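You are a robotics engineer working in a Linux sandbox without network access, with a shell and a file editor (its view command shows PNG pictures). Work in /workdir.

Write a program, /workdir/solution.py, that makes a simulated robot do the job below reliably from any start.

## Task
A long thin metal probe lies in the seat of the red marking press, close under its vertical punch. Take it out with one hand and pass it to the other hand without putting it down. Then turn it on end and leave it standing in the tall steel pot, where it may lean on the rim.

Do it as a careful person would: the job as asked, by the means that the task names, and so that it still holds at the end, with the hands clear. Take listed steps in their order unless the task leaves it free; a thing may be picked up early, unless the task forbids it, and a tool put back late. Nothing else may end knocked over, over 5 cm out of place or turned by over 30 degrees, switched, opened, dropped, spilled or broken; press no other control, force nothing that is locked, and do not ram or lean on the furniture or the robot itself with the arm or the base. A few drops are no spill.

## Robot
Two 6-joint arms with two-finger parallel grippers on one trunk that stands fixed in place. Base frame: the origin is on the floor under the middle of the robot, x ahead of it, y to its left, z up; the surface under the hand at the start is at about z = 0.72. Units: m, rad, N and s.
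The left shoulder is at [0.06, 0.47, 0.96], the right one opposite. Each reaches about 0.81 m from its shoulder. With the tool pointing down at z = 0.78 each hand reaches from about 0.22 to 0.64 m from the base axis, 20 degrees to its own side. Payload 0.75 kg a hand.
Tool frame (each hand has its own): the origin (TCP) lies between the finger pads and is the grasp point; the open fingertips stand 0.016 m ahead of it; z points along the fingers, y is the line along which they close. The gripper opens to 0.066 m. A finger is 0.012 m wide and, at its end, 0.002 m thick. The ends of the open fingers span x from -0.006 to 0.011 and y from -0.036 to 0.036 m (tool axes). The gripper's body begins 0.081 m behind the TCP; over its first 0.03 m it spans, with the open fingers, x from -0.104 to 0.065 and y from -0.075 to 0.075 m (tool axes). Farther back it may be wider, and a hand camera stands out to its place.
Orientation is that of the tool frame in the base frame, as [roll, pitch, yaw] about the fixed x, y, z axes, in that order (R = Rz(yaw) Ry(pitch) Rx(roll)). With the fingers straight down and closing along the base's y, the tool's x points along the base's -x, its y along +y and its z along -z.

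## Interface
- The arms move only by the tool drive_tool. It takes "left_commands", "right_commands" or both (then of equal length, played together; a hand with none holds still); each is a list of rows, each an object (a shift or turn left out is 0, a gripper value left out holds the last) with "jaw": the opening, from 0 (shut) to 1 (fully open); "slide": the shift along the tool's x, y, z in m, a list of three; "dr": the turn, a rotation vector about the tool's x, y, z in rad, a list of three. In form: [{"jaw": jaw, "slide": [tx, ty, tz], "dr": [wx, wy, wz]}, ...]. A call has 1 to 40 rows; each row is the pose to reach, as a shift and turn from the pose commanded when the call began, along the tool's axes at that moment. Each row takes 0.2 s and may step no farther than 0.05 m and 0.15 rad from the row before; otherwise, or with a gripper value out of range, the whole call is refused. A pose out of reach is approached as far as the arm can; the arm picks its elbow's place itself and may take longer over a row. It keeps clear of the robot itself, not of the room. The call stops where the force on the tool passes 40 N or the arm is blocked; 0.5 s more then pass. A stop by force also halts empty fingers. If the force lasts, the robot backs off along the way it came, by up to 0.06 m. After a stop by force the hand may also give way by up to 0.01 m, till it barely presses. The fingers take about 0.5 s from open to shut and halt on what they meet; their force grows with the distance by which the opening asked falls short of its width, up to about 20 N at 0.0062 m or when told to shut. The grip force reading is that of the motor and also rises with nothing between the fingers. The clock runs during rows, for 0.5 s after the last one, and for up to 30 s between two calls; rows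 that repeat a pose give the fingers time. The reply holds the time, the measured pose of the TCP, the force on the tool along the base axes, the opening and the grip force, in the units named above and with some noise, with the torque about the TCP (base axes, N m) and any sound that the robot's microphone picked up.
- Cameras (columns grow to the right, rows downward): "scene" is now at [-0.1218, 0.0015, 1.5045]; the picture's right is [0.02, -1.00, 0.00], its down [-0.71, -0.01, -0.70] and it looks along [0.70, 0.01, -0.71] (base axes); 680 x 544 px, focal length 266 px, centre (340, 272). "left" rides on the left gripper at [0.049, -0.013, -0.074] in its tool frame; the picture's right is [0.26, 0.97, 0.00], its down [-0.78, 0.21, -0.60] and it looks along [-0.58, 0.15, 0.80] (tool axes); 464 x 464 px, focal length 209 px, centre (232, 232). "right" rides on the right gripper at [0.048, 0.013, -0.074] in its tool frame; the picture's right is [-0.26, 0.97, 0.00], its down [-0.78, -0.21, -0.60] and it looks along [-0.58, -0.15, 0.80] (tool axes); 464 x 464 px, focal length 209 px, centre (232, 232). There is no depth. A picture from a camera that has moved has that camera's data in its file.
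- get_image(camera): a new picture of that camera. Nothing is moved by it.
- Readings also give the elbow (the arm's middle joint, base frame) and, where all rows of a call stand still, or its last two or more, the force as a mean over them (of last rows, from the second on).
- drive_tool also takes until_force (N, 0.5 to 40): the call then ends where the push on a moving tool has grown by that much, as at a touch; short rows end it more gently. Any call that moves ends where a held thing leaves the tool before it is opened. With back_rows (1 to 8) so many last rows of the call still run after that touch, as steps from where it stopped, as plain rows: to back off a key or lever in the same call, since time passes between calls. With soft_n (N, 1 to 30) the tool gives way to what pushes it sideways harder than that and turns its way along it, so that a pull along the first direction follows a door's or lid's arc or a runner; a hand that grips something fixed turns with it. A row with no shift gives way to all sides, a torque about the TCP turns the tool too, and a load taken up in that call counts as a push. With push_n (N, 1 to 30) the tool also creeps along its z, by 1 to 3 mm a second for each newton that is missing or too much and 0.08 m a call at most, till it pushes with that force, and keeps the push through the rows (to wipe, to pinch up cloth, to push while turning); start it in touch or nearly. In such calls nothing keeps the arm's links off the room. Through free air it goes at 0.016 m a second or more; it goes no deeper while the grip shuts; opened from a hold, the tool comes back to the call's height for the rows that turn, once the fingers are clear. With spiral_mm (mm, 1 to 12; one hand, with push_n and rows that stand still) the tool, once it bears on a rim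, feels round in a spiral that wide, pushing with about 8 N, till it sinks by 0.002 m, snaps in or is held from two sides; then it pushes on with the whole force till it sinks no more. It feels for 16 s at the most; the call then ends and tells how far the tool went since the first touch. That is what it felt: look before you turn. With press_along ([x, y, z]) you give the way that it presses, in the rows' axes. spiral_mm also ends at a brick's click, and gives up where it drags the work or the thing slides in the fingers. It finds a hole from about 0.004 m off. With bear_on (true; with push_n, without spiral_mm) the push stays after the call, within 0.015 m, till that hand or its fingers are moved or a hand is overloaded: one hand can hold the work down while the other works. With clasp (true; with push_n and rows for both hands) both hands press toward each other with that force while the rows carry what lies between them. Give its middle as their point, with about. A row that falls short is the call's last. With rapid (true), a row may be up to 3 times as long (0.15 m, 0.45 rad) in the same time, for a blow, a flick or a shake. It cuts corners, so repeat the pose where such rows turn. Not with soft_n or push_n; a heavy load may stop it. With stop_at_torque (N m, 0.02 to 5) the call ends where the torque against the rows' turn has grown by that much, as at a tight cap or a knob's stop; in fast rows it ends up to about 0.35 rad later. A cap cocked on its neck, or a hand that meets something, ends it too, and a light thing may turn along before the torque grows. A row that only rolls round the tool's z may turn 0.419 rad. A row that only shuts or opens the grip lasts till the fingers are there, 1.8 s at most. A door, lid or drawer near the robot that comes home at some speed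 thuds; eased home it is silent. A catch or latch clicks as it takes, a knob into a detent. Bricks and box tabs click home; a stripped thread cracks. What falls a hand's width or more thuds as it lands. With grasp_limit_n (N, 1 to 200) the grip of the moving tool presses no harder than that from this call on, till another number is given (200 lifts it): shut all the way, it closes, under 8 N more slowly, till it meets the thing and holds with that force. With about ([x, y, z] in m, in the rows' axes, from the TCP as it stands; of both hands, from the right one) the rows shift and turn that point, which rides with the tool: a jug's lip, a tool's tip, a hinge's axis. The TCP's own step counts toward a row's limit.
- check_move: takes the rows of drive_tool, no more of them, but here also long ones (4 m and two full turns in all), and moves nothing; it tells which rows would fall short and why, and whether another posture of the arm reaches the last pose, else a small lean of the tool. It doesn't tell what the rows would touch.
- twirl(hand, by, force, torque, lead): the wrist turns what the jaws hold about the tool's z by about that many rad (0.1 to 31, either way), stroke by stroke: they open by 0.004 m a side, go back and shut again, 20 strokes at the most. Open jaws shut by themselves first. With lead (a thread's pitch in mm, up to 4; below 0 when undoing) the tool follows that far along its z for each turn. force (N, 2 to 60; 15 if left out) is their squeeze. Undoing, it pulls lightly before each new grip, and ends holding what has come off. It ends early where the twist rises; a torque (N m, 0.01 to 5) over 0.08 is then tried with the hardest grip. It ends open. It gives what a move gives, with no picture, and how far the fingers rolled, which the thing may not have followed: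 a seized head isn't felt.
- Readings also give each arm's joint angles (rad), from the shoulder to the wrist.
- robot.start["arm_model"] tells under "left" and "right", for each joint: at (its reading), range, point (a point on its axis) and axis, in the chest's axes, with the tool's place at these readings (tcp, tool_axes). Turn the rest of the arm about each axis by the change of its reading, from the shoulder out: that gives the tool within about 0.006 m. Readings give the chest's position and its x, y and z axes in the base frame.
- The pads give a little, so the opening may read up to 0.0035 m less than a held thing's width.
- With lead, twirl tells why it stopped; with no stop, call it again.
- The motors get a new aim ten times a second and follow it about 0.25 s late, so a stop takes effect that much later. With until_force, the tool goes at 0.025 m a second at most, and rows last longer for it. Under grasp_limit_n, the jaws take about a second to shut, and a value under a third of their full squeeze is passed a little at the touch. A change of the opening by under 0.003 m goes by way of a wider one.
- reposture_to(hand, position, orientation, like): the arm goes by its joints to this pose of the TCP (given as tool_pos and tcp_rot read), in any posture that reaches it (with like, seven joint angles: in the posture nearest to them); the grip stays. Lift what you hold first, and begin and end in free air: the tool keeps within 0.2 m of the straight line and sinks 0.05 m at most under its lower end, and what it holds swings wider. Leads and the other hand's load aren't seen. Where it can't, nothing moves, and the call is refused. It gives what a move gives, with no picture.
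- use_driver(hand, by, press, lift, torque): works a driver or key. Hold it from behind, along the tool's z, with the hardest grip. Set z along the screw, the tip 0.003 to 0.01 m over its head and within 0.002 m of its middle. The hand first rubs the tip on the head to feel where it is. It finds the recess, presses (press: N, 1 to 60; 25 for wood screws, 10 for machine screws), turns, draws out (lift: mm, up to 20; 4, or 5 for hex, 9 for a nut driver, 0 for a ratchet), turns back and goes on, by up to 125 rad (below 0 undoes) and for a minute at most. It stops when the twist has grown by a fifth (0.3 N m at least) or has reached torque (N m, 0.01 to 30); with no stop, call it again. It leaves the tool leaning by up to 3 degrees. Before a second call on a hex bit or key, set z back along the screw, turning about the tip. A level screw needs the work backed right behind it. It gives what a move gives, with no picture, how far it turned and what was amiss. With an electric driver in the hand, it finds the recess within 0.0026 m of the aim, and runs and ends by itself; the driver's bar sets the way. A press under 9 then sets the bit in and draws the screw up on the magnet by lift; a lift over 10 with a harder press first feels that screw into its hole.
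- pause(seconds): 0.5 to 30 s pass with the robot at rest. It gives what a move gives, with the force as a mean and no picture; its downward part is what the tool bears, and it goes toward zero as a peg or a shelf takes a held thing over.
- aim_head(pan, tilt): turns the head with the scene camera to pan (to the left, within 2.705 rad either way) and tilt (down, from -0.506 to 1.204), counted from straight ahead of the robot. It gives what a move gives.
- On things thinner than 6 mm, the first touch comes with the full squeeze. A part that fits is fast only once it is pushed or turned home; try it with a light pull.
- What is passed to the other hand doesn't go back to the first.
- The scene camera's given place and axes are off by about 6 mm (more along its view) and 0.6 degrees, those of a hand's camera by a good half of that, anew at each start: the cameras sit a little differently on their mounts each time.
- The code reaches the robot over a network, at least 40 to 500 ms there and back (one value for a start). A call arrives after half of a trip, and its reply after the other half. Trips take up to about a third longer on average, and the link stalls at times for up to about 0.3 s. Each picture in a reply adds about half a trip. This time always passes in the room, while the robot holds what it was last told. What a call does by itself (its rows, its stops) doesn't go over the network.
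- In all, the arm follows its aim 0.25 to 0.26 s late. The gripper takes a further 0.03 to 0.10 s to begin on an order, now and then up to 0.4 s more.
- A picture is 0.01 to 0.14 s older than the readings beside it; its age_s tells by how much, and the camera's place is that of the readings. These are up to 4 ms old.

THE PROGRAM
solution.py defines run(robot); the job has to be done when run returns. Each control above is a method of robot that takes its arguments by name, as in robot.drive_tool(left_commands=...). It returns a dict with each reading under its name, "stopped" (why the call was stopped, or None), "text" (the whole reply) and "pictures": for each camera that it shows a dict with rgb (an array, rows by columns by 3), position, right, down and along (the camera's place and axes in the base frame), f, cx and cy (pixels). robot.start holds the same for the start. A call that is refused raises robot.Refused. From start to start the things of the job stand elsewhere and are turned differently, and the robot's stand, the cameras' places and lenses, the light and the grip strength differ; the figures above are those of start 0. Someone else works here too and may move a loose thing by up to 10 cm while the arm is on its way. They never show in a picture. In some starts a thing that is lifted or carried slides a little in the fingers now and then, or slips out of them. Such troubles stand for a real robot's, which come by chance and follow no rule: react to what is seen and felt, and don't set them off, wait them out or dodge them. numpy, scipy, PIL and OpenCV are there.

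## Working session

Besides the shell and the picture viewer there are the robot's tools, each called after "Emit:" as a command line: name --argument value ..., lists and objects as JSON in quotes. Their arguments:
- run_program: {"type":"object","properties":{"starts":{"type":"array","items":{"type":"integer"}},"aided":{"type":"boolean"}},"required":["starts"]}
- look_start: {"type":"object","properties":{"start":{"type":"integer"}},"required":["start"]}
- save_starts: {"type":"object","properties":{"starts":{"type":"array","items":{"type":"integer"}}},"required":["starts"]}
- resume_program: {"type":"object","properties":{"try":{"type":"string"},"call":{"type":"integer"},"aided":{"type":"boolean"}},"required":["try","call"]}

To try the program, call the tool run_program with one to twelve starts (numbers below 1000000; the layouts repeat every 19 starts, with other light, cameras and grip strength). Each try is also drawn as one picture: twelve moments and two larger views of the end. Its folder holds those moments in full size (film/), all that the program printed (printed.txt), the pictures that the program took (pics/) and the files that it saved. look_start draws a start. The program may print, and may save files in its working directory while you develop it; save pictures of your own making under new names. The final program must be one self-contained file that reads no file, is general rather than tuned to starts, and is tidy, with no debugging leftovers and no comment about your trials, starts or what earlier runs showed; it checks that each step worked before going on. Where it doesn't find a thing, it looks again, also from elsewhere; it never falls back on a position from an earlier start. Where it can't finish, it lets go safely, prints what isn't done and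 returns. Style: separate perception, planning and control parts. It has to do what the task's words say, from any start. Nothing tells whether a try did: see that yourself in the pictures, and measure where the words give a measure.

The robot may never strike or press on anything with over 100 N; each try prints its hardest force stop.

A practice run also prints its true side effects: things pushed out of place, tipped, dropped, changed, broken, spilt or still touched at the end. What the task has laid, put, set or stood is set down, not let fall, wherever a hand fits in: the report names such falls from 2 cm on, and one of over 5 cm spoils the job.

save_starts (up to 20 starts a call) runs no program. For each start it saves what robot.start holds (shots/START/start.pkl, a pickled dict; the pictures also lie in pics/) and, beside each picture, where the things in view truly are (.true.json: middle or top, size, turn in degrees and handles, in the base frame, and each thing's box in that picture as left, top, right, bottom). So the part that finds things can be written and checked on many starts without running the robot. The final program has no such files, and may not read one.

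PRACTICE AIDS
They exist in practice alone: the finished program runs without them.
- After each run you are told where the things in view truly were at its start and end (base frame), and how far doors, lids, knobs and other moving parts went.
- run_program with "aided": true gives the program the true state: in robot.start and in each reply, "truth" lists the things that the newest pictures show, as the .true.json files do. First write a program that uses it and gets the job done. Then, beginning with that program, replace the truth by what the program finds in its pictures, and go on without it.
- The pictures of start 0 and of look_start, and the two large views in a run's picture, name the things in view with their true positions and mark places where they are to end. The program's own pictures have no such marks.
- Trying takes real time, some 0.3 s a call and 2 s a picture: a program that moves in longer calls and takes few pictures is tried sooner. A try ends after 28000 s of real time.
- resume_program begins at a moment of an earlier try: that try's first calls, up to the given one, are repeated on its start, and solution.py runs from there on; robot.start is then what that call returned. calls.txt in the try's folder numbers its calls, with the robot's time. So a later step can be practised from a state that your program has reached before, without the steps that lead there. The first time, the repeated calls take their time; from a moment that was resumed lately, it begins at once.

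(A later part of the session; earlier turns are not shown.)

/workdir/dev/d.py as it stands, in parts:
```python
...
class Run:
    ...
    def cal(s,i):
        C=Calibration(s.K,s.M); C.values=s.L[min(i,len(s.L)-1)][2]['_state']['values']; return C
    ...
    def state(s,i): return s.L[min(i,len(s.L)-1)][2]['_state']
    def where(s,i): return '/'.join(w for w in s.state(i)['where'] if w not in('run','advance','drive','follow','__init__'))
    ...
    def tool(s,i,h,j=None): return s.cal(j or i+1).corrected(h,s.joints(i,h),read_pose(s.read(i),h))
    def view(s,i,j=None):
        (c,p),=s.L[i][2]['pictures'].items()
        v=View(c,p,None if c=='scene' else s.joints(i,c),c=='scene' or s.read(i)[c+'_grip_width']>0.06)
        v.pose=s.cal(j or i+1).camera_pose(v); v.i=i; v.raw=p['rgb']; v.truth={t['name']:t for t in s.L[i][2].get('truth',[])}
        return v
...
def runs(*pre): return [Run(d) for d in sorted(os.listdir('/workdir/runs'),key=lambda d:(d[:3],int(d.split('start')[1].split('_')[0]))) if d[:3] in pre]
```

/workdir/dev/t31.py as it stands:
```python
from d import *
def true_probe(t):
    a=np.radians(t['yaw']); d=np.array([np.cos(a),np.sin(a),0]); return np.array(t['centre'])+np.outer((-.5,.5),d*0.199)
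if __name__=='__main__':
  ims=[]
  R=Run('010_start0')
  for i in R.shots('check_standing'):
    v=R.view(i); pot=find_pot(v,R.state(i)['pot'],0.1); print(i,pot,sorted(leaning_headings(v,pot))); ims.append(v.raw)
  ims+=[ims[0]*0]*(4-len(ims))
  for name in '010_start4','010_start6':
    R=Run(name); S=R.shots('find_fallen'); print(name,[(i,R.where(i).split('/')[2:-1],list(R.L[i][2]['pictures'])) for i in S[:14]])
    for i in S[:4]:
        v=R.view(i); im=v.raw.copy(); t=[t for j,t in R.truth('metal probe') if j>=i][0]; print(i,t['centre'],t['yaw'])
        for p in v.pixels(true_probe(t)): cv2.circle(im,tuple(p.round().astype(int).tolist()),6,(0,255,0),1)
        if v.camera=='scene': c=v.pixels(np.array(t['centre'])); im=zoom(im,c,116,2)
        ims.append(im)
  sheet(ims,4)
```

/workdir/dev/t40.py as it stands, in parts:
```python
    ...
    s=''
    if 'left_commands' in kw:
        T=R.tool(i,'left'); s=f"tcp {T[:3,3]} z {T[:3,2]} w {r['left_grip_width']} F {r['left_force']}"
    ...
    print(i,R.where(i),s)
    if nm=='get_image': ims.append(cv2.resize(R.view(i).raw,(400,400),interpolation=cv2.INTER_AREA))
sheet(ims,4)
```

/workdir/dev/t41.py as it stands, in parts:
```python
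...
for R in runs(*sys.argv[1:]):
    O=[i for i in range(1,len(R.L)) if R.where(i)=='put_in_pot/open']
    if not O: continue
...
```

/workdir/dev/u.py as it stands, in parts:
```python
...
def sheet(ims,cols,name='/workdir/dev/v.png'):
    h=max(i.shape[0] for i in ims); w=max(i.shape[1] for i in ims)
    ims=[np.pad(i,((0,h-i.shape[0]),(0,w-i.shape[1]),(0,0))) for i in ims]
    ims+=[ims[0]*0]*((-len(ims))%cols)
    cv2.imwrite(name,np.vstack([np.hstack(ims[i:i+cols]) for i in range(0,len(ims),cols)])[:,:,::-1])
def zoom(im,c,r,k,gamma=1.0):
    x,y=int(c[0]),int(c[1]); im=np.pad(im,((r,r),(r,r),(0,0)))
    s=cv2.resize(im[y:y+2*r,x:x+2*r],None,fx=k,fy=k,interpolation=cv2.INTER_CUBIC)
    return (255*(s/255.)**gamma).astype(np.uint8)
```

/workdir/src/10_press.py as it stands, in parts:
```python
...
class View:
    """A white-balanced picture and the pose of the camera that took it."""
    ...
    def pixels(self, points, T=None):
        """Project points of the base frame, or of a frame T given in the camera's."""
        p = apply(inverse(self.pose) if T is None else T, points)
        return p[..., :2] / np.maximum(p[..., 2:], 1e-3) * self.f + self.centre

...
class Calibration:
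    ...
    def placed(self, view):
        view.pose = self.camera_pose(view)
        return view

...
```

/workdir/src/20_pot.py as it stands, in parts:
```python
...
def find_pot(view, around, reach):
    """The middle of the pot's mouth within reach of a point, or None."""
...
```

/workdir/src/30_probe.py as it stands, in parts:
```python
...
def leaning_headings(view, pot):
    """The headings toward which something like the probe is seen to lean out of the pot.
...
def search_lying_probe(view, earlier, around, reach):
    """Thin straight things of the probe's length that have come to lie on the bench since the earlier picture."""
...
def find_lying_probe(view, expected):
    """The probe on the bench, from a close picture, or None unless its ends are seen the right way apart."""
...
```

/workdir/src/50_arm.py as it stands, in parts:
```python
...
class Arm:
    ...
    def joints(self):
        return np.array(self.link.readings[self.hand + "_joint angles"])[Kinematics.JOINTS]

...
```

Emit:
run_program --starts '[28,29,30,31,32,33,34,35,36,37]' --aided false

```text
start 28: the program ran to its end; ended at 138 s after 62 calls; force stops 0; side effects: none; picture: runs/014_start28/film.png
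truly, at the start (base frame, m): metal probe middle [0.68, -0.335, 0.762], turned -90.0 degrees; steel pot middle [0.377, 0.173, 0.775], turned -146.0 degrees; press lever middle [0.684, -0.369, 1.01], turned to -0.0 degrees (shut 0.0, open 85.0); lid middle [0.636, -0.025, 0.863], turned -90.0 degrees; press ram middle [0.68, -0.335, 0.892], slid to -0.0 (shut 0.0, open 0.038); collet middle [0.621, 0.152, 0.741], turned -90.0 degrees; oil bottle middle [0.636, -0.025, 0.794], turned -90.0 degrees; collet middle [0.621, 0.045, 0.738], turned -90.0 degrees; collet middle [0.621, 0.188, 0.741], turned -90.0 degrees; collet rack middle [0.621, 0.17, 0.731], turned -90.0 degrees; collet middle [0.621, 0.225, 0.741], turned -90.0 degrees; chip brush middle [0.533, 0.36, 0.727], turned -84.0 degrees
truly, at the end (base frame, m): metal probe middle [0.38, 0.192, 0.816], turned -101.0 degrees; steel pot middle [0.377, 0.173, 0.775], turned -146.0 degrees; spanner middle [0.385, 0.525, 0.725], turned -90.0 degrees; steel cup middle [0.335, 0.725, 0.745], turned -90.0 degrees; press lever middle [0.684, -0.369, 1.01], turned to -0.0 degrees (shut 0.0, open 85.0); chip brush middle [0.533, 0.36, 0.727], turned -84.0 degrees
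truly, parts that move: press lever turns from 0 (shut) to 85 (open) degrees: -0 at the start, -0 to -0 on the way, -0 at the end; press ram slides from 0 (shut) to 38 (open) mm: -0 at the start, -0 to -0 on the way, -0 at the end; spindle stop button slides from 0 (shut) to 4 (open) mm: -0 at the start, -0 to -0 on the way, -0 at the end; spindle start button slides from 0 (shut) to 4 (open) mm: -0 at the start, -0 to -0 on the way, -0 at the end; emergency stop slides from 0 (shut) to 8 (open) mm: 0 at the start, 0 to 0 on the way, 0 at the end; spindle speed dial turns from 0 (shut) to 120 (open) degrees: 60 at the start, 60 to 60 on the way, 60 at the end; probe feed button slides from 0 (shut) to 4 (open) mm: -0 at the start, -0 to -0 on the way, -0 at the end; clamp valve turns from 0 (shut) to 60 (open) degrees: 0 at the start, 0 to 0 on the way, 0 at the end
Done: the probe stands in the pot.

start 29: the program ran to its end; ended at 486 s after 228 calls; force stops 6, the hardest at 40 N; side effects: none; picture: runs/014_start29/film.png
truly, at the start (base frame, m): metal probe middle [0.63, -0.185, 0.762], turned -90.0 degrees; steel pot middle [0.48, 0.292, 0.775], turned 143.0 degrees; press lever middle [0.634, -0.219, 1.01], turned to -0.0 degrees (shut 0.0, open 85.0); press ram middle [0.63, -0.185, 0.892], slid to -0.0 (shut 0.0, open 0.038); lid middle [0.665, 0.245, 0.863], turned -90.0 degrees; right bench drawer middle [0.332, 0.012, 0.603], slid to 0.0 (shut 0.0, open 0.34)
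truly, at the end (base frame, m): metal probe middle [0.48, 0.311, 0.815], turned -90.0 degrees; steel pot middle [0.48, 0.292, 0.775], turned 143.0 degrees; spanner middle [0.335, 0.675, 0.725], turned -90.0 degrees; chip brush middle [0.483, 0.51, 0.727], turned -84.0 degrees; oilstone middle [0.56, 0.55, 0.731], turned -95.0 degrees; steel cup middle [0.285, 0.875, 0.745], turned -90.0 degrees
truly, parts that move: press lever turns from 0 (shut) to 85 (open) degrees: -0 at the start, -0 to -0 on the way, -0 at the end; press ram slides from 0 (shut) to 38 (open) mm: -0 at the start, -0 to -0 on the way, -0 at the end; right bench drawer slides from 0 (shut) to 340 (open) mm: 0 at the start, 0 to 0 on the way, 0 at the end; spindle speed dial turns from 0 (shut) to 120 (open) degrees: 60 at the start, 60 to 60 on the way, 60 at the end; emergency stop slides from 0 (shut) to 8 (open) mm: 0 at the start, 0 to 0 on the way, 0 at the end; probe feed button slides from 0 (shut) to 4 (open) mm: -0 at the start, -0 to -0 on the way, -0 at the end; clamp valve turns from 0 (shut) to 60 (open) degrees: 0 at the start, 0 to 0 on the way, 0 at the end; spindle stop button slides from 0 (shut) to 4 (open) mm: -0 at the start, -0 to -0 on the way, -0 at the end
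0 N (the readings are from after the stop); the commanded pose is now the measured one
Setback: the left arm was stopped: stopped in row 3 (left hand): the force on the tool passed its limit at 40 N (the readings are from after the stop); the commanded pose is now the measured one.
Setback: the left hand cannot get at the probe.
   [stopped] 114 241.8 stopped in row 3 (left hand): the force on the tool passed its limit at 40 N (the readings are from after the stop); the commanded pose is now the measured one
Setback: the left arm was stopped: stopped in row 3 (left hand): the force on the tool passed its limit at 40 N (the readings are from after the stop); the commanded pose is now the measured one.
Setback: the left hand cannot get at the probe.
Setback: the left hand cannot get at the probe.
   [stopped] 159 338.0 stopped in row 3 (left hand): the force on the tool passed its limit at 40 N (the readings are from after the stop); the commanded pose is now the measured one
Setback: the left arm was stopped: stopped in row 3 (left hand): the force on the tool passed its limit at 40 N (the readings are from after the stop); the commanded pose is now the measured one.
Setback: the left hand cannot get at the probe.
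   [stopped] 181 385.0 stopped in row 3 (left hand): the force on the tool passed its limit at 40 N (the readings are from after the stop); the commanded pose is now the measured one
Setback: the left arm was stopped: stopped in row 3 (left hand): the force on the tool passed its limit at 40 N (the readings are from after the stop); the commanded pose is now the measured one.
Setback: the left hand cannot get at the probe.
   [stopped] 203 431.6 stopped in row 3 (left hand): the force on the tool passed its limit at 40 N (the readings are from after the stop); the commanded pose is now the measured one
Setback: the left arm was stopped: stopped in row 3 (left hand): the force on the tool passed its limit at 40 N (the readings are from after the stop); the commanded pose is now the measured one.
Setback: the left hand cannot get at the probe.
   [stopped] 225 477.0 stopped in row 3 (left hand): the force on the tool passed its limit at 40 N (the readings are from after the stop); the commanded pose is now the measured one
Setback: the left arm was stopped: stopped in row 3 (left hand): the force on the tool passed its limit at 40 N (the readings are from after the stop); the commanded pose is now the measured one.
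Not done: standing it in the pot.

start 30: the program ran to its end; ended at 131 s after 63 calls; force stops 0; side effects: none; picture: runs/014_start30/film.png
truly, at the start (base frame, m): metal probe middle [0.68, -0.335, 0.762], turned -90.0 degrees; steel pot middle [0.436, 0.118, 0.775], turned 136.0 degrees; press lever middle [0.684, -0.369, 1.01], turned to -0.0 degrees (shut 0.0, open 85.0); press ram middle [0.68, -0.335, 0.892], slid to -0.0 (shut 0.0, open 0.038)
truly, at the end (base frame, m): metal probe middle [0.437, 0.138, 0.815], turned -100.0 degrees; steel pot middle [0.436, 0.118, 0.775], turned 136.0 degrees; spanner middle [0.385, 0.525, 0.725], turned -90.0 degrees; steel cup middle [0.335, 0.725, 0.745], turned -90.0 degrees; press lever middle [0.684, -0.369, 1.01], turned to -0.0 degrees (shut 0.0, open 85.0)
truly, parts that move: press lever turns from 0 (shut) to 85 (open) degrees: -0 at the start, -0 to -0 on the way, -0 at the end; press ram slides from 0 (shut) to 38 (open) mm: -0 at the start, -0 to -0 on the way, -0 at the end; emergency stop slides from 0 (shut) to 8 (open) mm: 0 at the start, 0 to 0 on the way, 0 at the end; spindle stop button slides from 0 (shut) to 4 (open) mm: -0 at the start, -0 to -0 on the way, -0 at the end; spindle start button slides from 0 (shut) to 4 (open) mm: -0 at the start, -0 to -0 on the way, -0 at the end; spindle speed dial turns from 0 (shut) to 120 (open) degrees: 60 at the start, 60 to 60 on the way, 60 at the end; right bench drawer slides from 0 (shut) to 340 (open) mm: 0 at the start, 0 to 0 on the way, 0 at the end; air supply valve turns from 0 (shut) to 90 (open) degrees: 90 at the start, 90 to 90 on the way, 90 at the end
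Done: the probe stands in the pot.

start 31: the program ran to its end; ended at 134 s after 61 calls; force stops 0; side effects: none; picture: runs/014_start31/film.png
truly, at the start (base frame, m): metal probe middle [0.58, -0.335, 0.762], turned -90.0 degrees; steel pot middle [0.372, 0.07, 0.775], turned 81.0 degrees; press lever middle [0.584, -0.369, 1.01], turned to -0.0 degrees (shut 0.0, open 85.0); press ram middle [0.58, -0.335, 0.892], slid to -0.0 (shut 0.0, open 0.038); lid middle [0.615, 0.013, 0.863], turned -90.0 degrees; oil bottle middle [0.615, 0.013, 0.794], turned -90.0 degrees; collet middle [0.6, 0.083, 0.738], turned -90.0 degrees; collet middle [0.6, 0.19, 0.741], turned -90.0 degrees; collet middle [0.6, 0.227, 0.741], turned -90.0 degrees; collet rack middle [0.6, 0.208, 0.731], turned -90.0 degrees; chip brush middle [0.433, 0.36, 0.727], turned -84.0 degrees; spindle speed dial middle [0.722, 0.06, 0.807], turned to 60.0 degrees (shut 0.0, open 120.0); collet middle [0.6, 0.263, 0.741], turned -90.0 degrees; emergency stop middle [0.725, 0.135, 0.824], slid to 0.0 (shut 0.0, open 0.008); probe feed button middle [0.72, -0.015, 0.804], slid to -0.0 (shut 0.0, open 0.004); air supply valve middle [0.78, -0.268, 0.788], turned to 90.0 degrees (shut 0.0, open 90.0)
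truly, at the end (base frame, m): metal probe middle [0.377, 0.089, 0.816], turned -108.0 degrees; steel pot middle [0.372, 0.07, 0.775], turned 81.0 degrees; spanner middle [0.285, 0.525, 0.725], turned -90.0 degrees; steel cup middle [0.235, 0.725, 0.745], turned -90.0 degrees; press lever middle [0.584, -0.369, 1.01], turned to -0.0 degrees (shut 0.0, open 85.0); chip brush middle [0.433, 0.36, 0.727], turned -84.0 degrees; oilstone middle [0.51, 0.4, 0.731], turned -95.0 degrees; press ram middle [0.58, -0.335, 0.892], slid to -0.0 (shut 0.0, open 0.038); probe rest middle [0.545, 0.67, 0.736], turned -90.0 degrees
truly, parts that move: press lever turns from 0 (shut) to 85 (open) degrees: -0 at the start, -0 to -0 on the way, -0 at the end; press ram slides from 0 (shut) to 38 (open) mm: -0 at the start, -0 to -0 on the way, -0 at the end; spindle speed dial turns from 0 (shut) to 120 (open) degrees: 60 at the start, 60 to 60 on the way, 60 at the end; emergency stop slides from 0 (shut) to 8 (open) mm: 0 at the start, 0 to 0 on the way, 0 at the end; probe feed button slides from 0 (shut) to 4 (open) mm: -0 at the start, -0 to -0 on the way, -0 at the end; air supply valve turns from 0 (shut) to 90 (open) degrees: 90 at the start, 90 to 90 on the way, 90 at the end; pressure knob turns from 0 (shut) to 180 (open) degrees: 90 at the start, 90 to 90 on the way, 90 at the end; clamp valve turns from 0 (shut) to 60 (open) degrees: 0 at the start, 0 to 0 on the way, 0 at the end
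Done: the probe stands in the pot.

start 32: the program ran to its end; ended at 122 s after 61 calls; force stops 0; side effects: none; picture: runs/014_start32/film.png
truly, at the start (base frame, m): metal probe middle [0.68, -0.235, 0.762], turned -90.0 degrees; steel pot middle [0.43, 0.202, 0.775], turned -28.0 degrees; lid middle [0.715, -0.013, 0.863], turned -90.0 degrees
truly, at the end (base frame, m): metal probe middle [0.426, 0.221, 0.816], turned -86.0 degrees; steel pot middle [0.43, 0.202, 0.775], turned -28.0 degrees; spanner middle [0.385, 0.625, 0.725], turned -90.0 degrees; steel cup middle [0.335, 0.825, 0.745], turned -90.0 degrees; chip brush middle [0.533, 0.46, 0.727], turned -84.0 degrees; oilstone middle [0.61, 0.5, 0.731], turned -95.0 degrees
truly, parts that move: emergency stop slides from 0 (shut) to 8 (open) mm: 0 at the start, 0 to 0 on the way, 0 at the end; spindle speed dial turns from 0 (shut) to 120 (open) degrees: 60 at the start, 60 to 60 on the way, 60 at the end; spindle stop button slides from 0 (shut) to 4 (open) mm: -0 at the start, -0 to -0 on the way, -0 at the end; probe feed button slides from 0 (shut) to 4 (open) mm: -0 at the start, -0 to -0 on the way, -0 at the end; press ram slides from 0 (shut) to 38 (open) mm: -0 at the start, -0 to -0 on the way, -0 at the end; press lever turns from 0 (shut) to 85 (open) degrees: -0 at the start, -0 to -0 on the way, -0 at the end; right bench drawer slides from 0 (shut) to 340 (open) mm: 0 at the start, 0 to 0 on the way, 0 at the end; clamp valve turns from 0 (shut) to 60 (open) degrees: 0 at the start, 0 to 0 on the way, 0 at the end
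Done: the probe stands in the pot.

start 33: the program ran to its end; ended at 132 s after 61 calls; force stops 0; side effects: none; picture: runs/014_start33/film.png
truly, at the start (base frame, m): metal probe middle [0.68, -0.235, 0.762], turned -90.0 degrees; steel pot middle [0.416, 0.095, 0.775], turned 101.0 degrees; press lever middle [0.684, -0.269, 1.01], turned to -0.0 degrees (shut 0.0, open 85.0); press ram middle [0.68, -0.235, 0.892], slid to -0.0 (shut 0.0, open 0.038); lid middle [0.715, 0.16, 0.863], turned -90.0 degrees; right bench drawer middle [0.382, -0.038, 0.603], slid to 0.0 (shut 0.0, open 0.34); oil bottle middle [0.715, 0.16, 0.794], turned -90.0 degrees
truly, at the end (base frame, m): metal probe middle [0.421, 0.114, 0.815], turned -104.0 degrees; steel pot middle [0.416, 0.095, 0.775], turned 101.0 degrees; spanner middle [0.385, 0.625, 0.725], turned -90.0 degrees; steel cup middle [0.335, 0.825, 0.745], turned -90.0 degrees; chip brush middle [0.533, 0.46, 0.727], turned -84.0 degrees; oilstone middle [0.61, 0.5, 0.731], turned -95.0 degrees
truly, parts that move: press lever turns from 0 (shut) to 85 (open) degrees: -0 at the start, -0 to -0 on the way, -0 at the end; press ram slides from 0 (shut) to 38 (open) mm: -0 at the start, -0 to -0 on the way, -0 at the end; right bench drawer slides from 0 (shut) to 340 (open) mm: 0 at the start, 0 to 0 on the way, 0 at the end; emergency stop slides from 0 (shut) to 8 (open) mm: 0 at the start, 0 to 0 on the way, 0 at the end; spindle speed dial turns from 0 (shut) to 120 (open) degrees: 60 at the start, 60 to 60 on the way, 60 at the end; spindle stop button slides from 0 (shut) to 4 (open) mm: -0 at the start, -0 to -0 on the way, -0 at the end; spindle start button slides from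 0 (shut) to 4 (open) mm: -0 at the start, -0 to -0 on the way, -0 at the end; clamp valve turns from 0 (shut) to 60 (open) degrees: 0 at the start, 0 to 0 on the way, 0 at the end
Done: the probe stands in the pot.

start 34: the program ran to its end; ended at 159 s after 65 calls; force stops 0; side effects: none; picture: runs/014_start34/film.png
truly, at the start (base frame, m): metal probe middle [0.63, -0.185, 0.762], turned -90.0 degrees; steel pot middle [0.334, 0.164, 0.775], turned 137.0 degrees; press lever middle [0.634, -0.219, 1.01], turned to -0.0 degrees (shut 0.0, open 85.0); press ram middle [0.63, -0.185, 0.892], slid to -0.0 (shut 0.0, open 0.038); lid middle [0.665, -0.034, 0.863], turned -90.0 degrees; oil bottle middle [0.665, -0.034, 0.794], turned -90.0 degrees
truly, at the end (base frame, m): metal probe middle [0.339, 0.182, 0.816], turned -107.0 degrees; steel pot middle [0.334, 0.164, 0.775], turned 137.0 degrees; spanner middle [0.335, 0.675, 0.725], turned -90.0 degrees; chip brush middle [0.483, 0.51, 0.727], turned -84.0 degrees; oilstone middle [0.56, 0.55, 0.731], turned -95.0 degrees; steel cup middle [0.285, 0.875, 0.745], turned -90.0 degrees
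truly, parts that move: press lever turns from 0 (shut) to 85 (open) degrees: -0 at the start, -0 to -0 on the way, -0 at the end; press ram slides from 0 (shut) to 38 (open) mm: -0 at the start, -0 to -0 on the way, -0 at the end; left bench drawer slides from 0 (shut) to 340 (open) mm: 0 at the start, 0 to 0 on the way, 0 at the end; spindle speed dial turns from 0 (shut) to 120 (open) degrees: 60 at the start, 60 to 60 on the way, 60 at the end; emergency stop slides from 0 (shut) to 8 (open) mm: 0 at the start, 0 to 0 on the way, 0 at the end; probe feed button slides from 0 (shut) to 4 (open) mm: -0 at the start, -0 to -0 on the way, -0 at the end; clamp valve turns from 0 (shut) to 60 (open) degrees: 0 at the start, 0 to 0 on the way, 0 at the end; spindle stop button slides from 0 (shut) to 4 (open) mm: -0 at the start, -0 to -0 on the way, -0 at the end
Done: the probe stands in the pot.

start 35: the program ran to its end; ended at 123 s after 61 calls; force stops 0; side effects: none; picture: runs/014_start35/film.png
truly, at the start (base frame, m): metal probe middle [0.68, -0.335, 0.762], turned -90.0 degrees; steel pot middle [0.43, 0.127, 0.775], turned 175.0 degrees; press lever middle [0.684, -0.369, 1.01], turned to -0.0 degrees (shut 0.0, open 85.0); press ram middle [0.68, -0.335, 0.892], slid to -0.0 (shut 0.0, open 0.038); lid middle [0.617, -0.025, 0.863], turned -90.0 degrees; oil bottle middle [0.617, -0.025, 0.794], turned -90.0 degrees
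truly, at the end (base frame, m): metal probe middle [0.437, 0.145, 0.815], turned -107.0 degrees; steel pot middle [0.43, 0.127, 0.775], turned 175.0 degrees; spanner middle [0.385, 0.525, 0.725], turned -90.0 degrees; steel cup middle [0.335, 0.725, 0.745], turned -90.0 degrees; press lever middle [0.684, -0.369, 1.01], turned to -0.0 degrees (shut 0.0, open 85.0)
truly, parts that move: press lever turns from 0 (shut) to 85 (open) degrees: -0 at the start, -0 to -0 on the way, -0 at the end; press ram slides from 0 (shut) to 38 (open) mm: -0 at the start, -0 to -0 on the way, -0 at the end; spindle stop button slides from 0 (shut) to 4 (open) mm: -0 at the start, -0 to -0 on the way, -0 at the end; emergency stop slides from 0 (shut) to 8 (open) mm: 0 at the start, 0 to 0 on the way, 0 at the end; spindle start button slides from 0 (shut) to 4 (open) mm: -0 at the start, -0 to -0 on the way, -0 at the end; spindle speed dial turns from 0 (shut) to 120 (open) degrees: 60 at the start, 60 to 60 on the way, 60 at the end; clamp valve turns from 0 (shut) to 60 (open) degrees: 0 at the start, 0 to 0 on the way, 0 at the end; probe feed button slides from 0 (shut) to 4 (open) mm: -0 at the start, -0 to -0 on the way, -0 at the end
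Done: the probe stands in the pot.

start 36: the program ran to its end; ended at 124 s after 62 calls; force stops 0; side effects: none; picture: runs/014_start36/film.png
truly, at the start (base frame, m): metal probe middle [0.68, -0.235, 0.762], turned -90.0 degrees; steel pot middle [0.382, 0.162, 0.775], turned 12.0 degrees
truly, at the end (base frame, m): metal probe middle [0.389, 0.18, 0.816], turned -106.0 degrees; steel pot middle [0.382, 0.162, 0.775], turned 12.0 degrees; spanner middle [0.385, 0.625, 0.725], turned -90.0 degrees; steel cup middle [0.335, 0.825, 0.745], turned -90.0 degrees; chip brush middle [0.533, 0.46, 0.727], turned -84.0 degrees; oilstone middle [0.61, 0.5, 0.731], turned -95.0 degrees
truly, parts that move: emergency stop slides from 0 (shut) to 8 (open) mm: 0 at the start, 0 to 0 on the way, 0 at the end; spindle speed dial turns from 0 (shut) to 120 (open) degrees: 60 at the start, 60 to 60 on the way, 60 at the end; spindle stop button slides from 0 (shut) to 4 (open) mm: -0 at the start, -0 to -0 on the way, -0 at the end; probe feed button slides from 0 (shut) to 4 (open) mm: -0 at the start, -0 to -0 on the way, -0 at the end; press ram slides from 0 (shut) to 38 (open) mm: -0 at the start, -0 to -0 on the way, -0 at the end; press lever turns from 0 (shut) to 85 (open) degrees: -0 at the start, -0 to -0 on the way, -0 at the end; right bench drawer slides from 0 (shut) to 340 (open) mm: 0 at the start, 0 to 0 on the way, 0 at the end; clamp valve turns from 0 (shut) to 60 (open) degrees: 0 at the start, 0 to 0 on the way, 0 at the end
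Done: the probe stands in the pot.

start 37: the program ran to its end; ended at 133 s after 66 calls; force stops 0; side effects: none; picture: runs/014_start37/film.png
truly, at the start (base frame, m): metal probe middle [0.63, -0.185, 0.762], turned -90.0 degrees; steel pot middle [0.375, 0.219, 0.775], turned 150.0 degrees; lid middle [0.665, 0.065, 0.863], turned -90.0 degrees; oil bottle middle [0.665, 0.065, 0.794], turned -90.0 degrees; collet middle [0.65, 0.135, 0.738], turned -90.0 degrees; collet middle [0.65, 0.242, 0.741], turned -90.0 degrees; press ram middle [0.63, -0.185, 0.892], slid to -0.0 (shut 0.0, open 0.038); collet middle [0.65, 0.279, 0.741], turned -90.0 degrees; collet rack middle [0.65, 0.26, 0.731], turned -90.0 degrees
truly, at the end (base frame, m): metal probe middle [0.357, 0.211, 0.815], turned 19.0 degrees; steel pot middle [0.375, 0.219, 0.775], turned 149.0 degrees; spanner middle [0.335, 0.675, 0.725], turned -90.0 degrees; chip brush middle [0.483, 0.51, 0.727], turned -84.0 degrees; oilstone middle [0.56, 0.55, 0.731], turned -95.0 degrees; steel cup middle [0.285, 0.875, 0.745], turned -90.0 degrees
truly, parts that move: press ram slides from 0 (shut) to 38 (open) mm: -0 at the start, -0 to -0 on the way, -0 at the end; left bench drawer slides from 0 (shut) to 340 (open) mm: 0 at the start, 0 to 0 on the way, 0 at the end; spindle speed dial turns from 0 (shut) to 120 (open) degrees: 60 at the start, 60 to 60 on the way, 60 at the end; emergency stop slides from 0 (shut) to 8 (open) mm: 0 at the start, 0 to 0 on the way, 0 at the end; probe feed button slides from 0 (shut) to 4 (open) mm: -0 at the start, -0 to -0 on the way, -0 at the end; clamp valve turns from 0 (shut) to 60 (open) degrees: 0 at the start, 0 to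 0 on the way, 0 at the end; spindle stop button slides from 0 (shut) to 4 (open) mm: -0 at the start, -0 to -0 on the way, -0 at the end; spindle start button slides from 0 (shut) to 4 (open) mm: -0 at the start, -0 to -0 on the way, -0 at the end
Done: the probe stands in the pot.
```

```bash
cd /workdir/dev && head -c 900 ../runs/014_start29/printed.txt && cat > t42.py <<'EOF'
from t31 import *
R=Run('014_start29'); ims=[]
o=[i for i in range(1,len(R.L)) if R.where(i)=='put_in_pot/open'][0]
for i in range(o-2,o+42):
    nm,kw,r=R.L[i]; s=''
    if 'left_commands' in kw:
        T=R.tool(i,'left'); s=f"tcp {T[:3,3]} z {T[:3,2]} F {r['left_force']} q {R.joints(i,'left')} rows {len(kw['left_commands'])} {'STOP' if r['stopped'] else ''}"
    elif nm=='get_image':
        v=R.view(i); im=v.raw.copy()
        if 'check_standing' in R.where(i):
            pot=find_pot(v,R.state(i)['pot'],0.14); s=f'pot {pot} known {R.state(i)["pot"]}'
            if pot is not None: s+=str([sorted(x) for x in leaning_headings(v,pot)])
        cv2.putText(im,str(i),(5,25),0,0.8,(255,255,0),2); ims.append(cv2.resize(im,(400,400),interpolation=cv2.INTER_AREA))
    print(i,R.where(i),s)
sheet(ims[:12],4)
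EOF
python t42.py
```

```text
Setback: the probe is not seen standing in the pot.
Setback: the left hand cannot get at the probe.
   [stopped] 92 195.8 stopped in row 3 (left hand): the force on the tool passed its limit at 40 N (the readings are from after the stop); the commanded pose is now the measured one
Setback: the left arm was stopped: stopped in row 3 (left hand): the force on the tool passed its limit at 40 N (the readings are from after the stop); the commanded pose is now the measured one.
Setback: the left hand cannot get at the probe.
   [stopped] 114 241.8 stopped in row 3 (left hand): the force on the tool passed its limit at 40 N (the readings are from after the stop); the commanded pose is now the measured one
Setback: the left arm was stopped: stopped in row 3 (left hand): the force on the tool passed its limit at 40 N (the readings are from after the stop); the commanded pose is now the measured 55 put_in_pot/glide tcp [0.48  0.328 0.911] z [-0.007 -0.521 -0.853] F [3.3, 0.8, 5.6] q [ 0.101  0.344  1.709  0.6    1.114 -1.765] rows 6 
56 put_in_pot/glide tcp [0.479 0.325 0.89 ] z [-0.01  -0.521 -0.853] F [0.8, 1.1, 4.9] q [ 0.106  0.377  1.735  0.618  1.065 -1.798] rows 6 
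57 put_in_pot/open tcp [0.478 0.326 0.89 ] z [-0.013 -0.521 -0.853] F [1.0, 0.1, 0.7] q [ 0.108  0.377  1.735  0.616  1.068 -1.792] rows 2 
58 put_in_pot/glide tcp [0.481 0.369 0.986] z [-0.006 -0.52  -0.854] F [-2.2, -1.2, -9.7] q [ 0.003  0.251  1.581  0.546  1.347 -1.717] rows 9 
59 check_standing/looks_at/travel/swing tcp [0.439 0.437 0.999] z [ 0.196 -0.694 -0.693] F [15.5, 3.8, -0.5] q [-0.29   0.066  1.901  0.826  1.307 -0.831] rows 13 
60 check_standing/looks_at/look pot [0.479 0.295 0.83 ] known [0.479 0.294 0.83 ][[10, 11, 18], []]
61 check_standing/looks_at/travel/swing tcp [0.339 0.352 1.003] z [ 0.678 -0.284 -0.678] F [12.6, -2.8, 4.5] q [ 0.417 -0.623  2.527 -0.03   0.4    0.012] rows 11 
62 check_standing/looks_at/look pot [0.478 0.296 0.83 ] known [0.479 0.295 0.83 ][[14, 15], []]
63 check_standing/looks_at/travel/swing tcp [0.347 0.222 0.99 ] z [ 0.622  0.36  -0.695] F [-4.8, 13.1, -2.8] q [ 1.11   0.087  1.906 -0.852  1.306  0.824] rows 11 
64 check_standing/looks_at/look pot [0.48  0.295 0.83 ] known [0.478 0.296 0.83 ][[20, 21, 22, 23], []]
65 check_standing/looks_at/travel/swing tcp [0.327 0.286 0.999] z [ 0.722  0.026 -0.691] F [6.5, -12.9, 2.4] q [ 1.005 -0.353  2.349 -0.934  0.887  0.953] rows 5 
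66 check_standing/looks_at/look pot [0.481 0.296 0.83 ] known [0.48  0.295 0.83 ][[], []]
67 check_standing/looks_at/travel/swing tcp [0.381 0.408 0.992] z [ 0.464 -0.554 -0.691] F [-8.9, -2.7, -0.4] q [-0.195 -0.312  2.342  0.925  0.902 -0.983] rows 16 
68 check_standing/looks_at/look pot [0.479 0.294 0.83 ] known [0.481 0.296 0.83 ][[], []]
69 step_back/glide tcp [0.344 0.45  1.071] z [ 0.479 -0.54  -0.692] F [2.0, -2.3, -9.4] q [-0.422 -0.492  2.203  0.796  1.255 -0.859] rows 8 
70 step_back/open tcp [0.344 0.45  1.072] z [ 0.48  -0.54  -0.691] F [2.5, -1.4, -8.8] q [-0.422 -0.492  2.201  0.796  1.255 -0.859] rows 2 
71 step_back/open 
72 check_standing/looks_at/travel/swing tcp [0.442 0.434 0.99 ] z [ 0.179 -0.693 -0.698] F [-14.7, -4.7, -2.5] q [-0.274  0.094  1.897  0.82   1.293 -0.81 ] rows 6 
73 check_standing/looks_at/look pot [0.479 0.295 0.83 ] known [0.479 0.294 0.83 ][[11, 18], []]
74 check_standing/looks_at/travel/swing tcp [0.34  0.354 1.008] z [ 0.68  -0.293 -0.672] F [12.5, -4.7, 4.5] q [ 0.391 -0.634  2.522  0.033  0.407 -0.061] rows 11 
75 check_standing/looks_at/look pot [0.478 0.296 0.83 ] known [0.479 0.295 0.83 ][[14, 15], []]
76 check_standing/looks_at/travel/swing tcp [0.352 0.215 0.997] z [ 0.673  0.344 -0.655] F [-5.5, 15.0, -2.8] q [ 1.129  0.093  1.904 -0.913  1.302  0.89 ] rows 11 
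77 check_standing/looks_at/look pot [0.479 0.295 0.83 ] known [0.478 0.296 0.83 ][[21, 22, 23], []]
78 check_standing/looks_at/travel/swing tcp [0.327 0.284 1.002] z [ 0.726  0.025 -0.687] F [5.5, -13.4, 2.4] q [ 1.012 -0.353  2.339 -0.932  0.895  0.951] rows 5 
79 check_standing/looks_at/look pot [0.48  0.296 0.83 ] known [0.479 0.295 0.83 ][[19], []]
80 check_standing/looks_at/travel/swing tcp [0.381 0.408 0.989] z [ 0.471 -0.545 -0.694] F [-0.7, -1.1, 5.7] q [-0.194 -0.311  2.351  0.925  0.885 -0.974] rows 16 
81 check_standing/looks_at/look pot [0.479 0.294 0.83 ] known [0.48  0.296 0.83 ][[], []]
82 pick_up/find_fallen/rest/travel/swing tcp [0.291 0.557 1.052] z [-0.008  0.007 -1.   ] F [1.5, -0.6, -10.1] q [-0.344 -0.368  1.965 -0.024  1.538  0.01 ] rows 14 
83 pick_up/find_fallen/scene 
84 pick_up/find_fallen/looks_at/travel/swing tcp [0.54  0.389 0.955] z [ 0.183 -0.032 -0.983] F [-17.7, 3.9, -2.6] q [ 0.178  0.346  1.459 -0.014  1.138 -0.003] rows 14 
85 pick_up/find_fallen/looks_at/look 
86 pick_up/find_fallen/looks_at/travel/swing tcp [0.564 0.424 0.956] z [ 0.092 -0.17  -0.981] F [-22.3, 0.0, -6.0] q [ 0.035  0.471  1.255  0.159  1.309 -0.162] rows 3 
87 pick_up/find_fallen/looks_at/look 
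88 pick_up/find_fallen/looks_at/travel/swing tcp [0.555 0.35  0.957] z [ 0.156  0.138 -0.978] F [-2.3, 2.1, 1.8] q [ 0.319  0.473  1.251 -0.201  1.3    0.175] rows 4 
89 pick_up/find_fallen/looks_at/look 
90 pick_up/find_fallen/looks_at/travel/swing tcp [0.671 0.084 0.905] z [ 0.544 -0.345 -0.765] F [5.4, -3.4, 4.5] q [ 0.574  1.1    0.414 -0.012  0.916 -0.009] rows 12 
91 pick_up/find_fallen/looks_at/look 
92 step_back/glide tcp [0.664 0.088 0.91 ] z [ 0.536 -0.337 -0.774] F [-30.5, 19.5, -3.5] q [ 0.576  1.031  0.527 -0.016  0.887 -0.007] rows 8 STOP
93 step_back/open 
94 check_standing/looks_at/travel/swing tcp [0.438 0.438 0.993] z [ 0.194 -0.699 -0.688] F [16.8, 3.1, -0.9] q [-0.295  0.077  1.915  0.834  1.3   -0.836] rows 19 
95 check_standing/looks_at/look pot [0.479 0.295 0.83 ] known [0.479 0.294 0.83 ][[10, 11, 18], []]
96 check_standing/looks_at/travel/swing tcp [0.339 0.353 1.001] z [ 0.681 -0.286 -0.674] F [12.4, -4.2, 3.7] q [ 0.408 -0.625  2.538 -0.014  0.387 -0.002] rows 11 
97 check_standing/looks_at/look pot [0.478 0.296 0.83 ] known [0.479 0.295 0.83 ][[], []]
98 check_standing/looks_at/travel/swing tcp [0.351 0.22  0.994] z [ 0.638  0.365 -0.678] F [-5.1, 13.4, -3.6] q [ 1.115  0.096  1.894 -0.873  1.318  0.846] rows 11 
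```

View /workdir/dev/v.png

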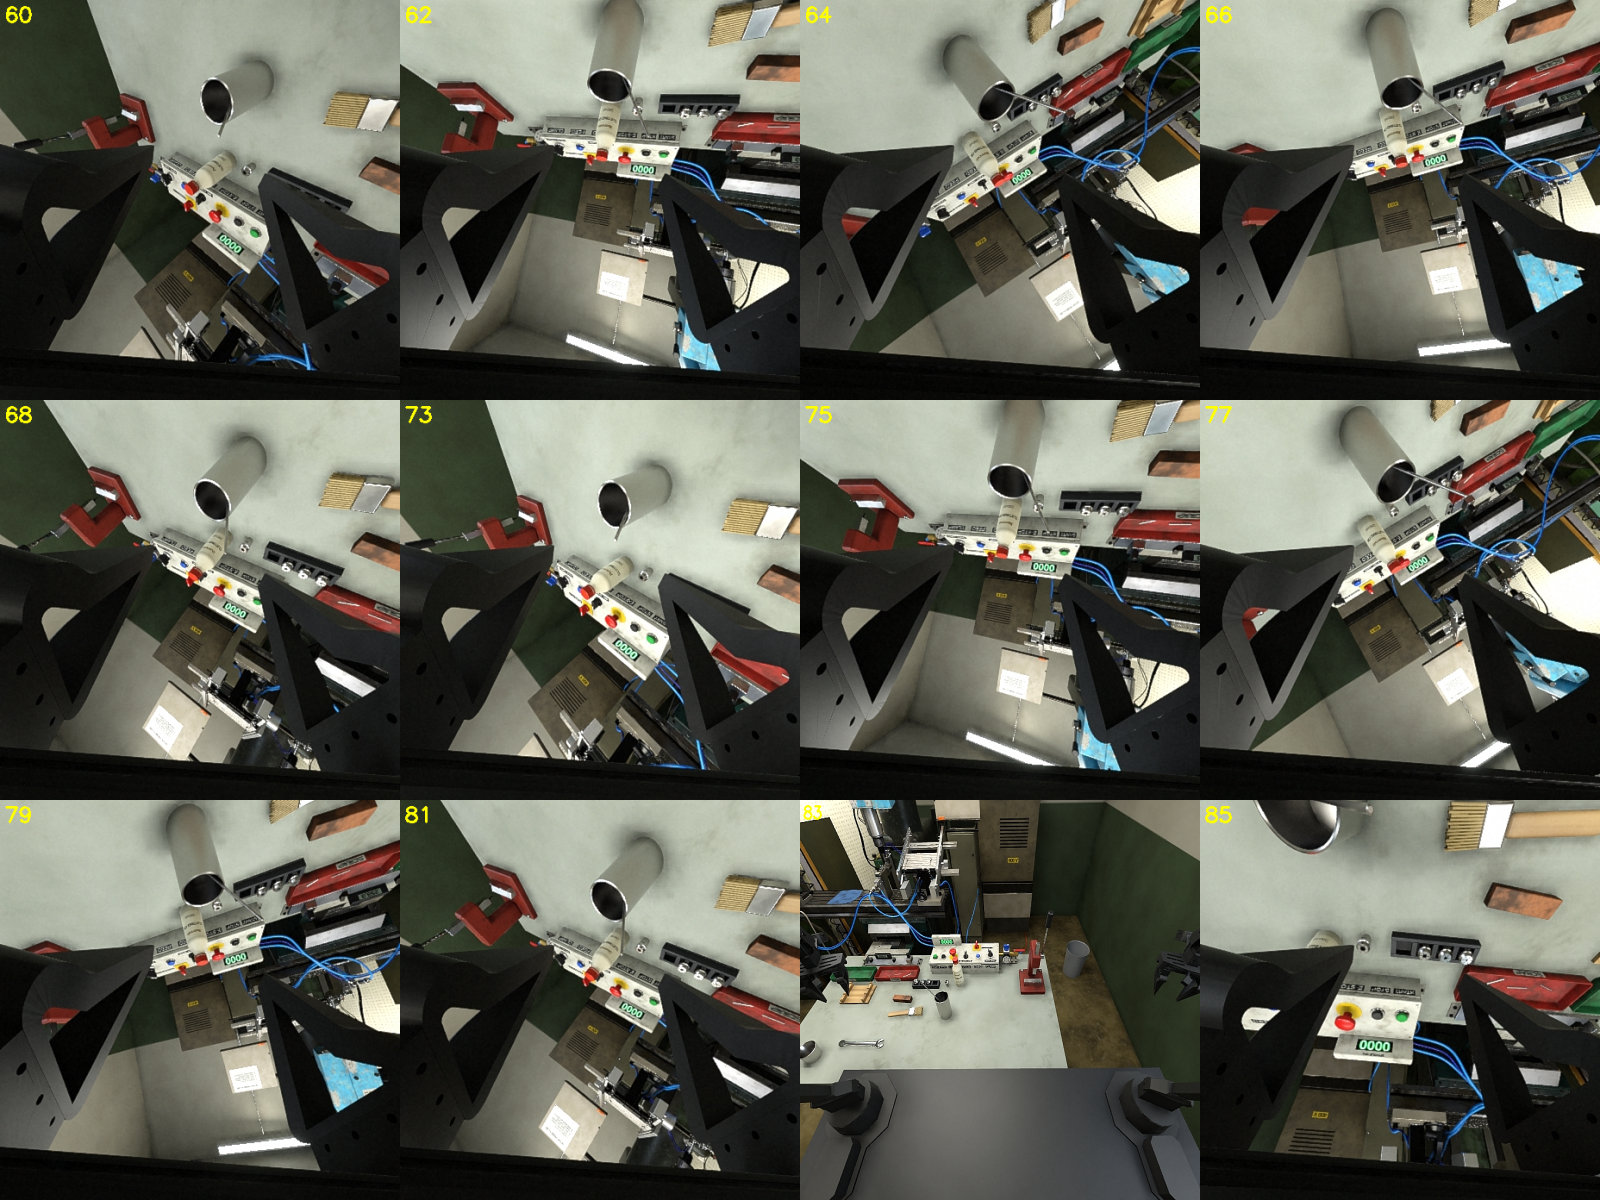

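```bash
cd /workdir/dev && cat > t43.py <<'EOF'
from t31 import *
R=Run('014_start29'); e=R.cal(83).placed(View('scene',R.L[0][2]['pictures']['scene'])); v=R.view(83)
C=search_lying_probe(v,e,R.state(83)['pot'],0.45); print([c.ravel() for c in C])
im=v.raw.copy()
for c in C: cv2.line(im,*[tuple(p.round().astype(int).tolist()) for p in v.pixels(c)+(2,2)],(255,0,0),1)
c=v.pixels(np.array([0.6,0.15,0.72])); ims=[zoom(im,c,116,2),zoom(R.L[0][2]['pictures']['scene']['rgb'],e.pixels(np.array([0.6,0.15,0.72])),116,2)]
w=R.view(91); im=w.raw.copy()
for g in C:
    p=find_lying_probe(w,g); print(p)
    if p is not None:
        for q in w.pixels(p): cv2.circle(im,tuple(q.round().astype(int).tolist()),6,(0,255,0),1)
ims.append(im); sheet(ims,3)
for i in (90,92): print(R.L[i][2]['text'][:700])
EOF
python t43.py
```

```text
[array([0.659, 0.465, 0.722, 0.53 , 0.314, 0.722]), array([0.762, 0.543, 0.722, 0.762, 0.742, 0.722]), array([ 0.809, -0.094,  0.722,  0.794,  0.104,  0.722])]
None
None
[[ 0.805 -0.104  0.722]
 [ 0.827  0.094  0.722]]
time: 193.8
left_tool_pos: [0.6695, 0.0784, 0.9089]
left_tcp_rot: [3.119, 0.712, 2.548]
left_force: [5.4, -3.4, 4.5]
left_moment: [0.21, 0.28, 0.0]
left_grip_width: 0.0661
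left_finger_force: 0.0
left_joint angles: [0.574, 1.1, 0.0, 0.414, -0.012, 0.916, -0.009]
left_elbow: [0.3072, 0.31, 1.0429]
right_tool_pos: [0.2866, -0.5612, 1.0508]
right_tcp_rot: [-3.103, -0.014, 2.768]
right_force: [1.2, -0.4, -0.6]
right_moment: [0.02, -0.03, 0.0]
right_grip_width: 0.0661
right_finger_force: 0.1
right_joint angles: [-0.351, -0.37, 0.0, 1.977, -0.038, 1.55, 0.021]
right_elbow: [0.0101, -0.452, 1.261]
left joints allow a turn about the tool's z of: [2.967, -2.967]
chest position: [-0.0001, 0.0001, 0.960
time: 195.8
left_tool_pos: [0.662, 0.0823, 0.9135]
left_tcp_rot: [3.115, 0.698, 2.545]
left_force: [-30.5, 19.5, -3.5]
left_moment: [-0.19, -0.25, 0.0]
left_grip_width: 0.0661
left_finger_force: 0.1
left_joint angles: [0.576, 1.031, 0.0, 0.527, -0.016, 0.887, -0.007]
left_elbow: [0.302, 0.313, 1.063]
right_tool_pos: [0.2866, -0.5611, 1.0508]
right_tcp_rot: [-3.103, -0.012, 2.768]
right_force: [1.2, -0.1, -0.3]
right_moment: [-0.02, -0.03, 0.0]
right_grip_width: 0.0661
right_finger_force: 0.0
right_joint angles: [-0.351, -0.37, 0.0, 1.977, -0.038, 1.55, 0.021]
right_elbow: [0.0101, -0.452, 1.261]
left joints allow a turn about the tool's z of: [2.967, -2.967]
chest position: [-0.0001, 0.0001,
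```

View /workdir/dev/v.png

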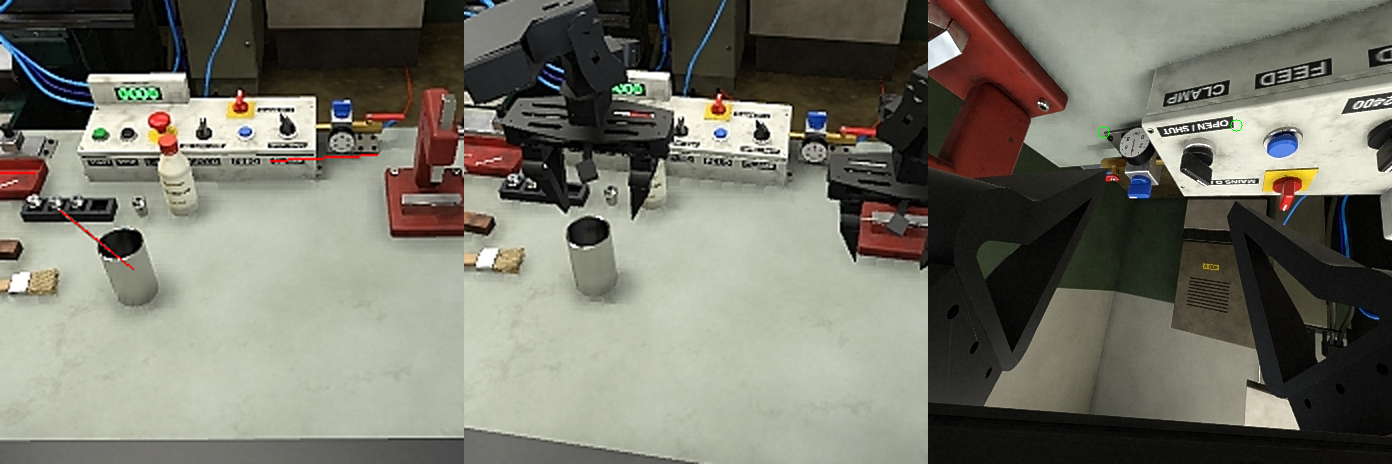

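```bash
cd /workdir/dev && cat > t44.py <<'EOF'
from t31 import *
rows=[]
for R in runs(*sys.argv[1:]):
    if R.name=='014_start29': continue
    for i,(nm,kw,r) in enumerate(R.L):
        for h in 'left','right':
            if h+'_commands' in kw: rows.append((np.linalg.norm(r[h+'_force']),R.name,i,h,R.where(i),R.joints(i,h)[2],R.joints(i,h)[4]))
rows.sort(reverse=True)
for x in rows[:22]: print(f'{x[0]:.0f}',*x[1:5],f'elbow {x[5]:.2f} wrist {x[6]:.2f}')
A=np.array([(x[0],x[5]) for x in rows])
for lo,hi in (0,0.5),(0.5,0.65),(0.65,0.8),(0.8,1),(1,1.3),(1.3,3):
    m=(A[:,1]>=lo)&(A[:,1]<hi); print(lo,hi,m.sum(),A[m,0].max().round() if m.any() else '', sorted({(x[3],x[4].split('/')[0]+'/'+x[4].split('/')[1]) for x in rows if lo<=x[5]<hi}) if hi<=0.8 else '')
EOF
python t44.py 009 013 014
```

```text
34 009_start26 23 right take_out/travel/swing elbow 0.88 wrist 1.71
32 009_start23 22 right take_out/travel/swing elbow 0.69 wrist 1.83
31 013_start1 33 right take_out/glide elbow 0.97 wrist 1.29
31 013_start6 64 left check_standing/looks_at/travel/swing elbow 0.68 wrist 1.46
31 009_start25 16 right survey/calibrate/travel/swing elbow 0.62 wrist 1.78
31 009_start21 31 right take_out/settle elbow 1.04 wrist 0.81
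30 013_start1 24 right take_out/travel/swing elbow 0.81 wrist 1.60
30 013_start6 68 left check_standing/looks_at/travel/swing elbow 0.68 wrist 1.46
30 009_start21 30 right take_out/glide elbow 1.02 wrist 0.82
30 013_start6 16 right survey/calibrate/travel/swing elbow 0.45 wrist 1.86
30 014_start32 31 right take_out/settle elbow 1.05 wrist 0.86
30 009_start22 70 left check_standing/looks_at/travel/swing elbow 0.68 wrist 1.44
29 013_start13 30 right take_out/glide elbow 1.09 wrist 0.82
29 009_start25 54 left put_in_pot/glide elbow 0.81 wrist 1.03
29 009_start26 22 right take_out/travel/swing elbow 0.68 wrist 1.86
29 009_start13 44 right take_out/settle elbow 1.07 wrist 0.79
28 013_start1 34 right take_out/settle elbow 0.97 wrist 1.28
28 009_start24 30 right take_out/settle elbow 0.99 wrist 1.29
28 009_start21 28 right take_out/glide elbow 1.02 wrist 0.79
28 014_start33 30 right take_out/glide elbow 1.10 wrist 0.82
28 014_start37 31 right take_out/settle elbow 1.10 wrist 0.97
27 009_start13 47 right take_out/glide elbow 1.09 wrist 0.79
0 0.5 1 30.0 [('right', 'survey/calibrate')]
0.5 0.65 3 31.0 [('right', 'survey/calibrate')]
0.65 0.8 7 32.0 [('left', 'check_standing/looks_at'), ('right', 'take_out/travel')]
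0.8 1 48 34.0 
1 1.3 247 31.0 
1.3 3 855 25.0 
```

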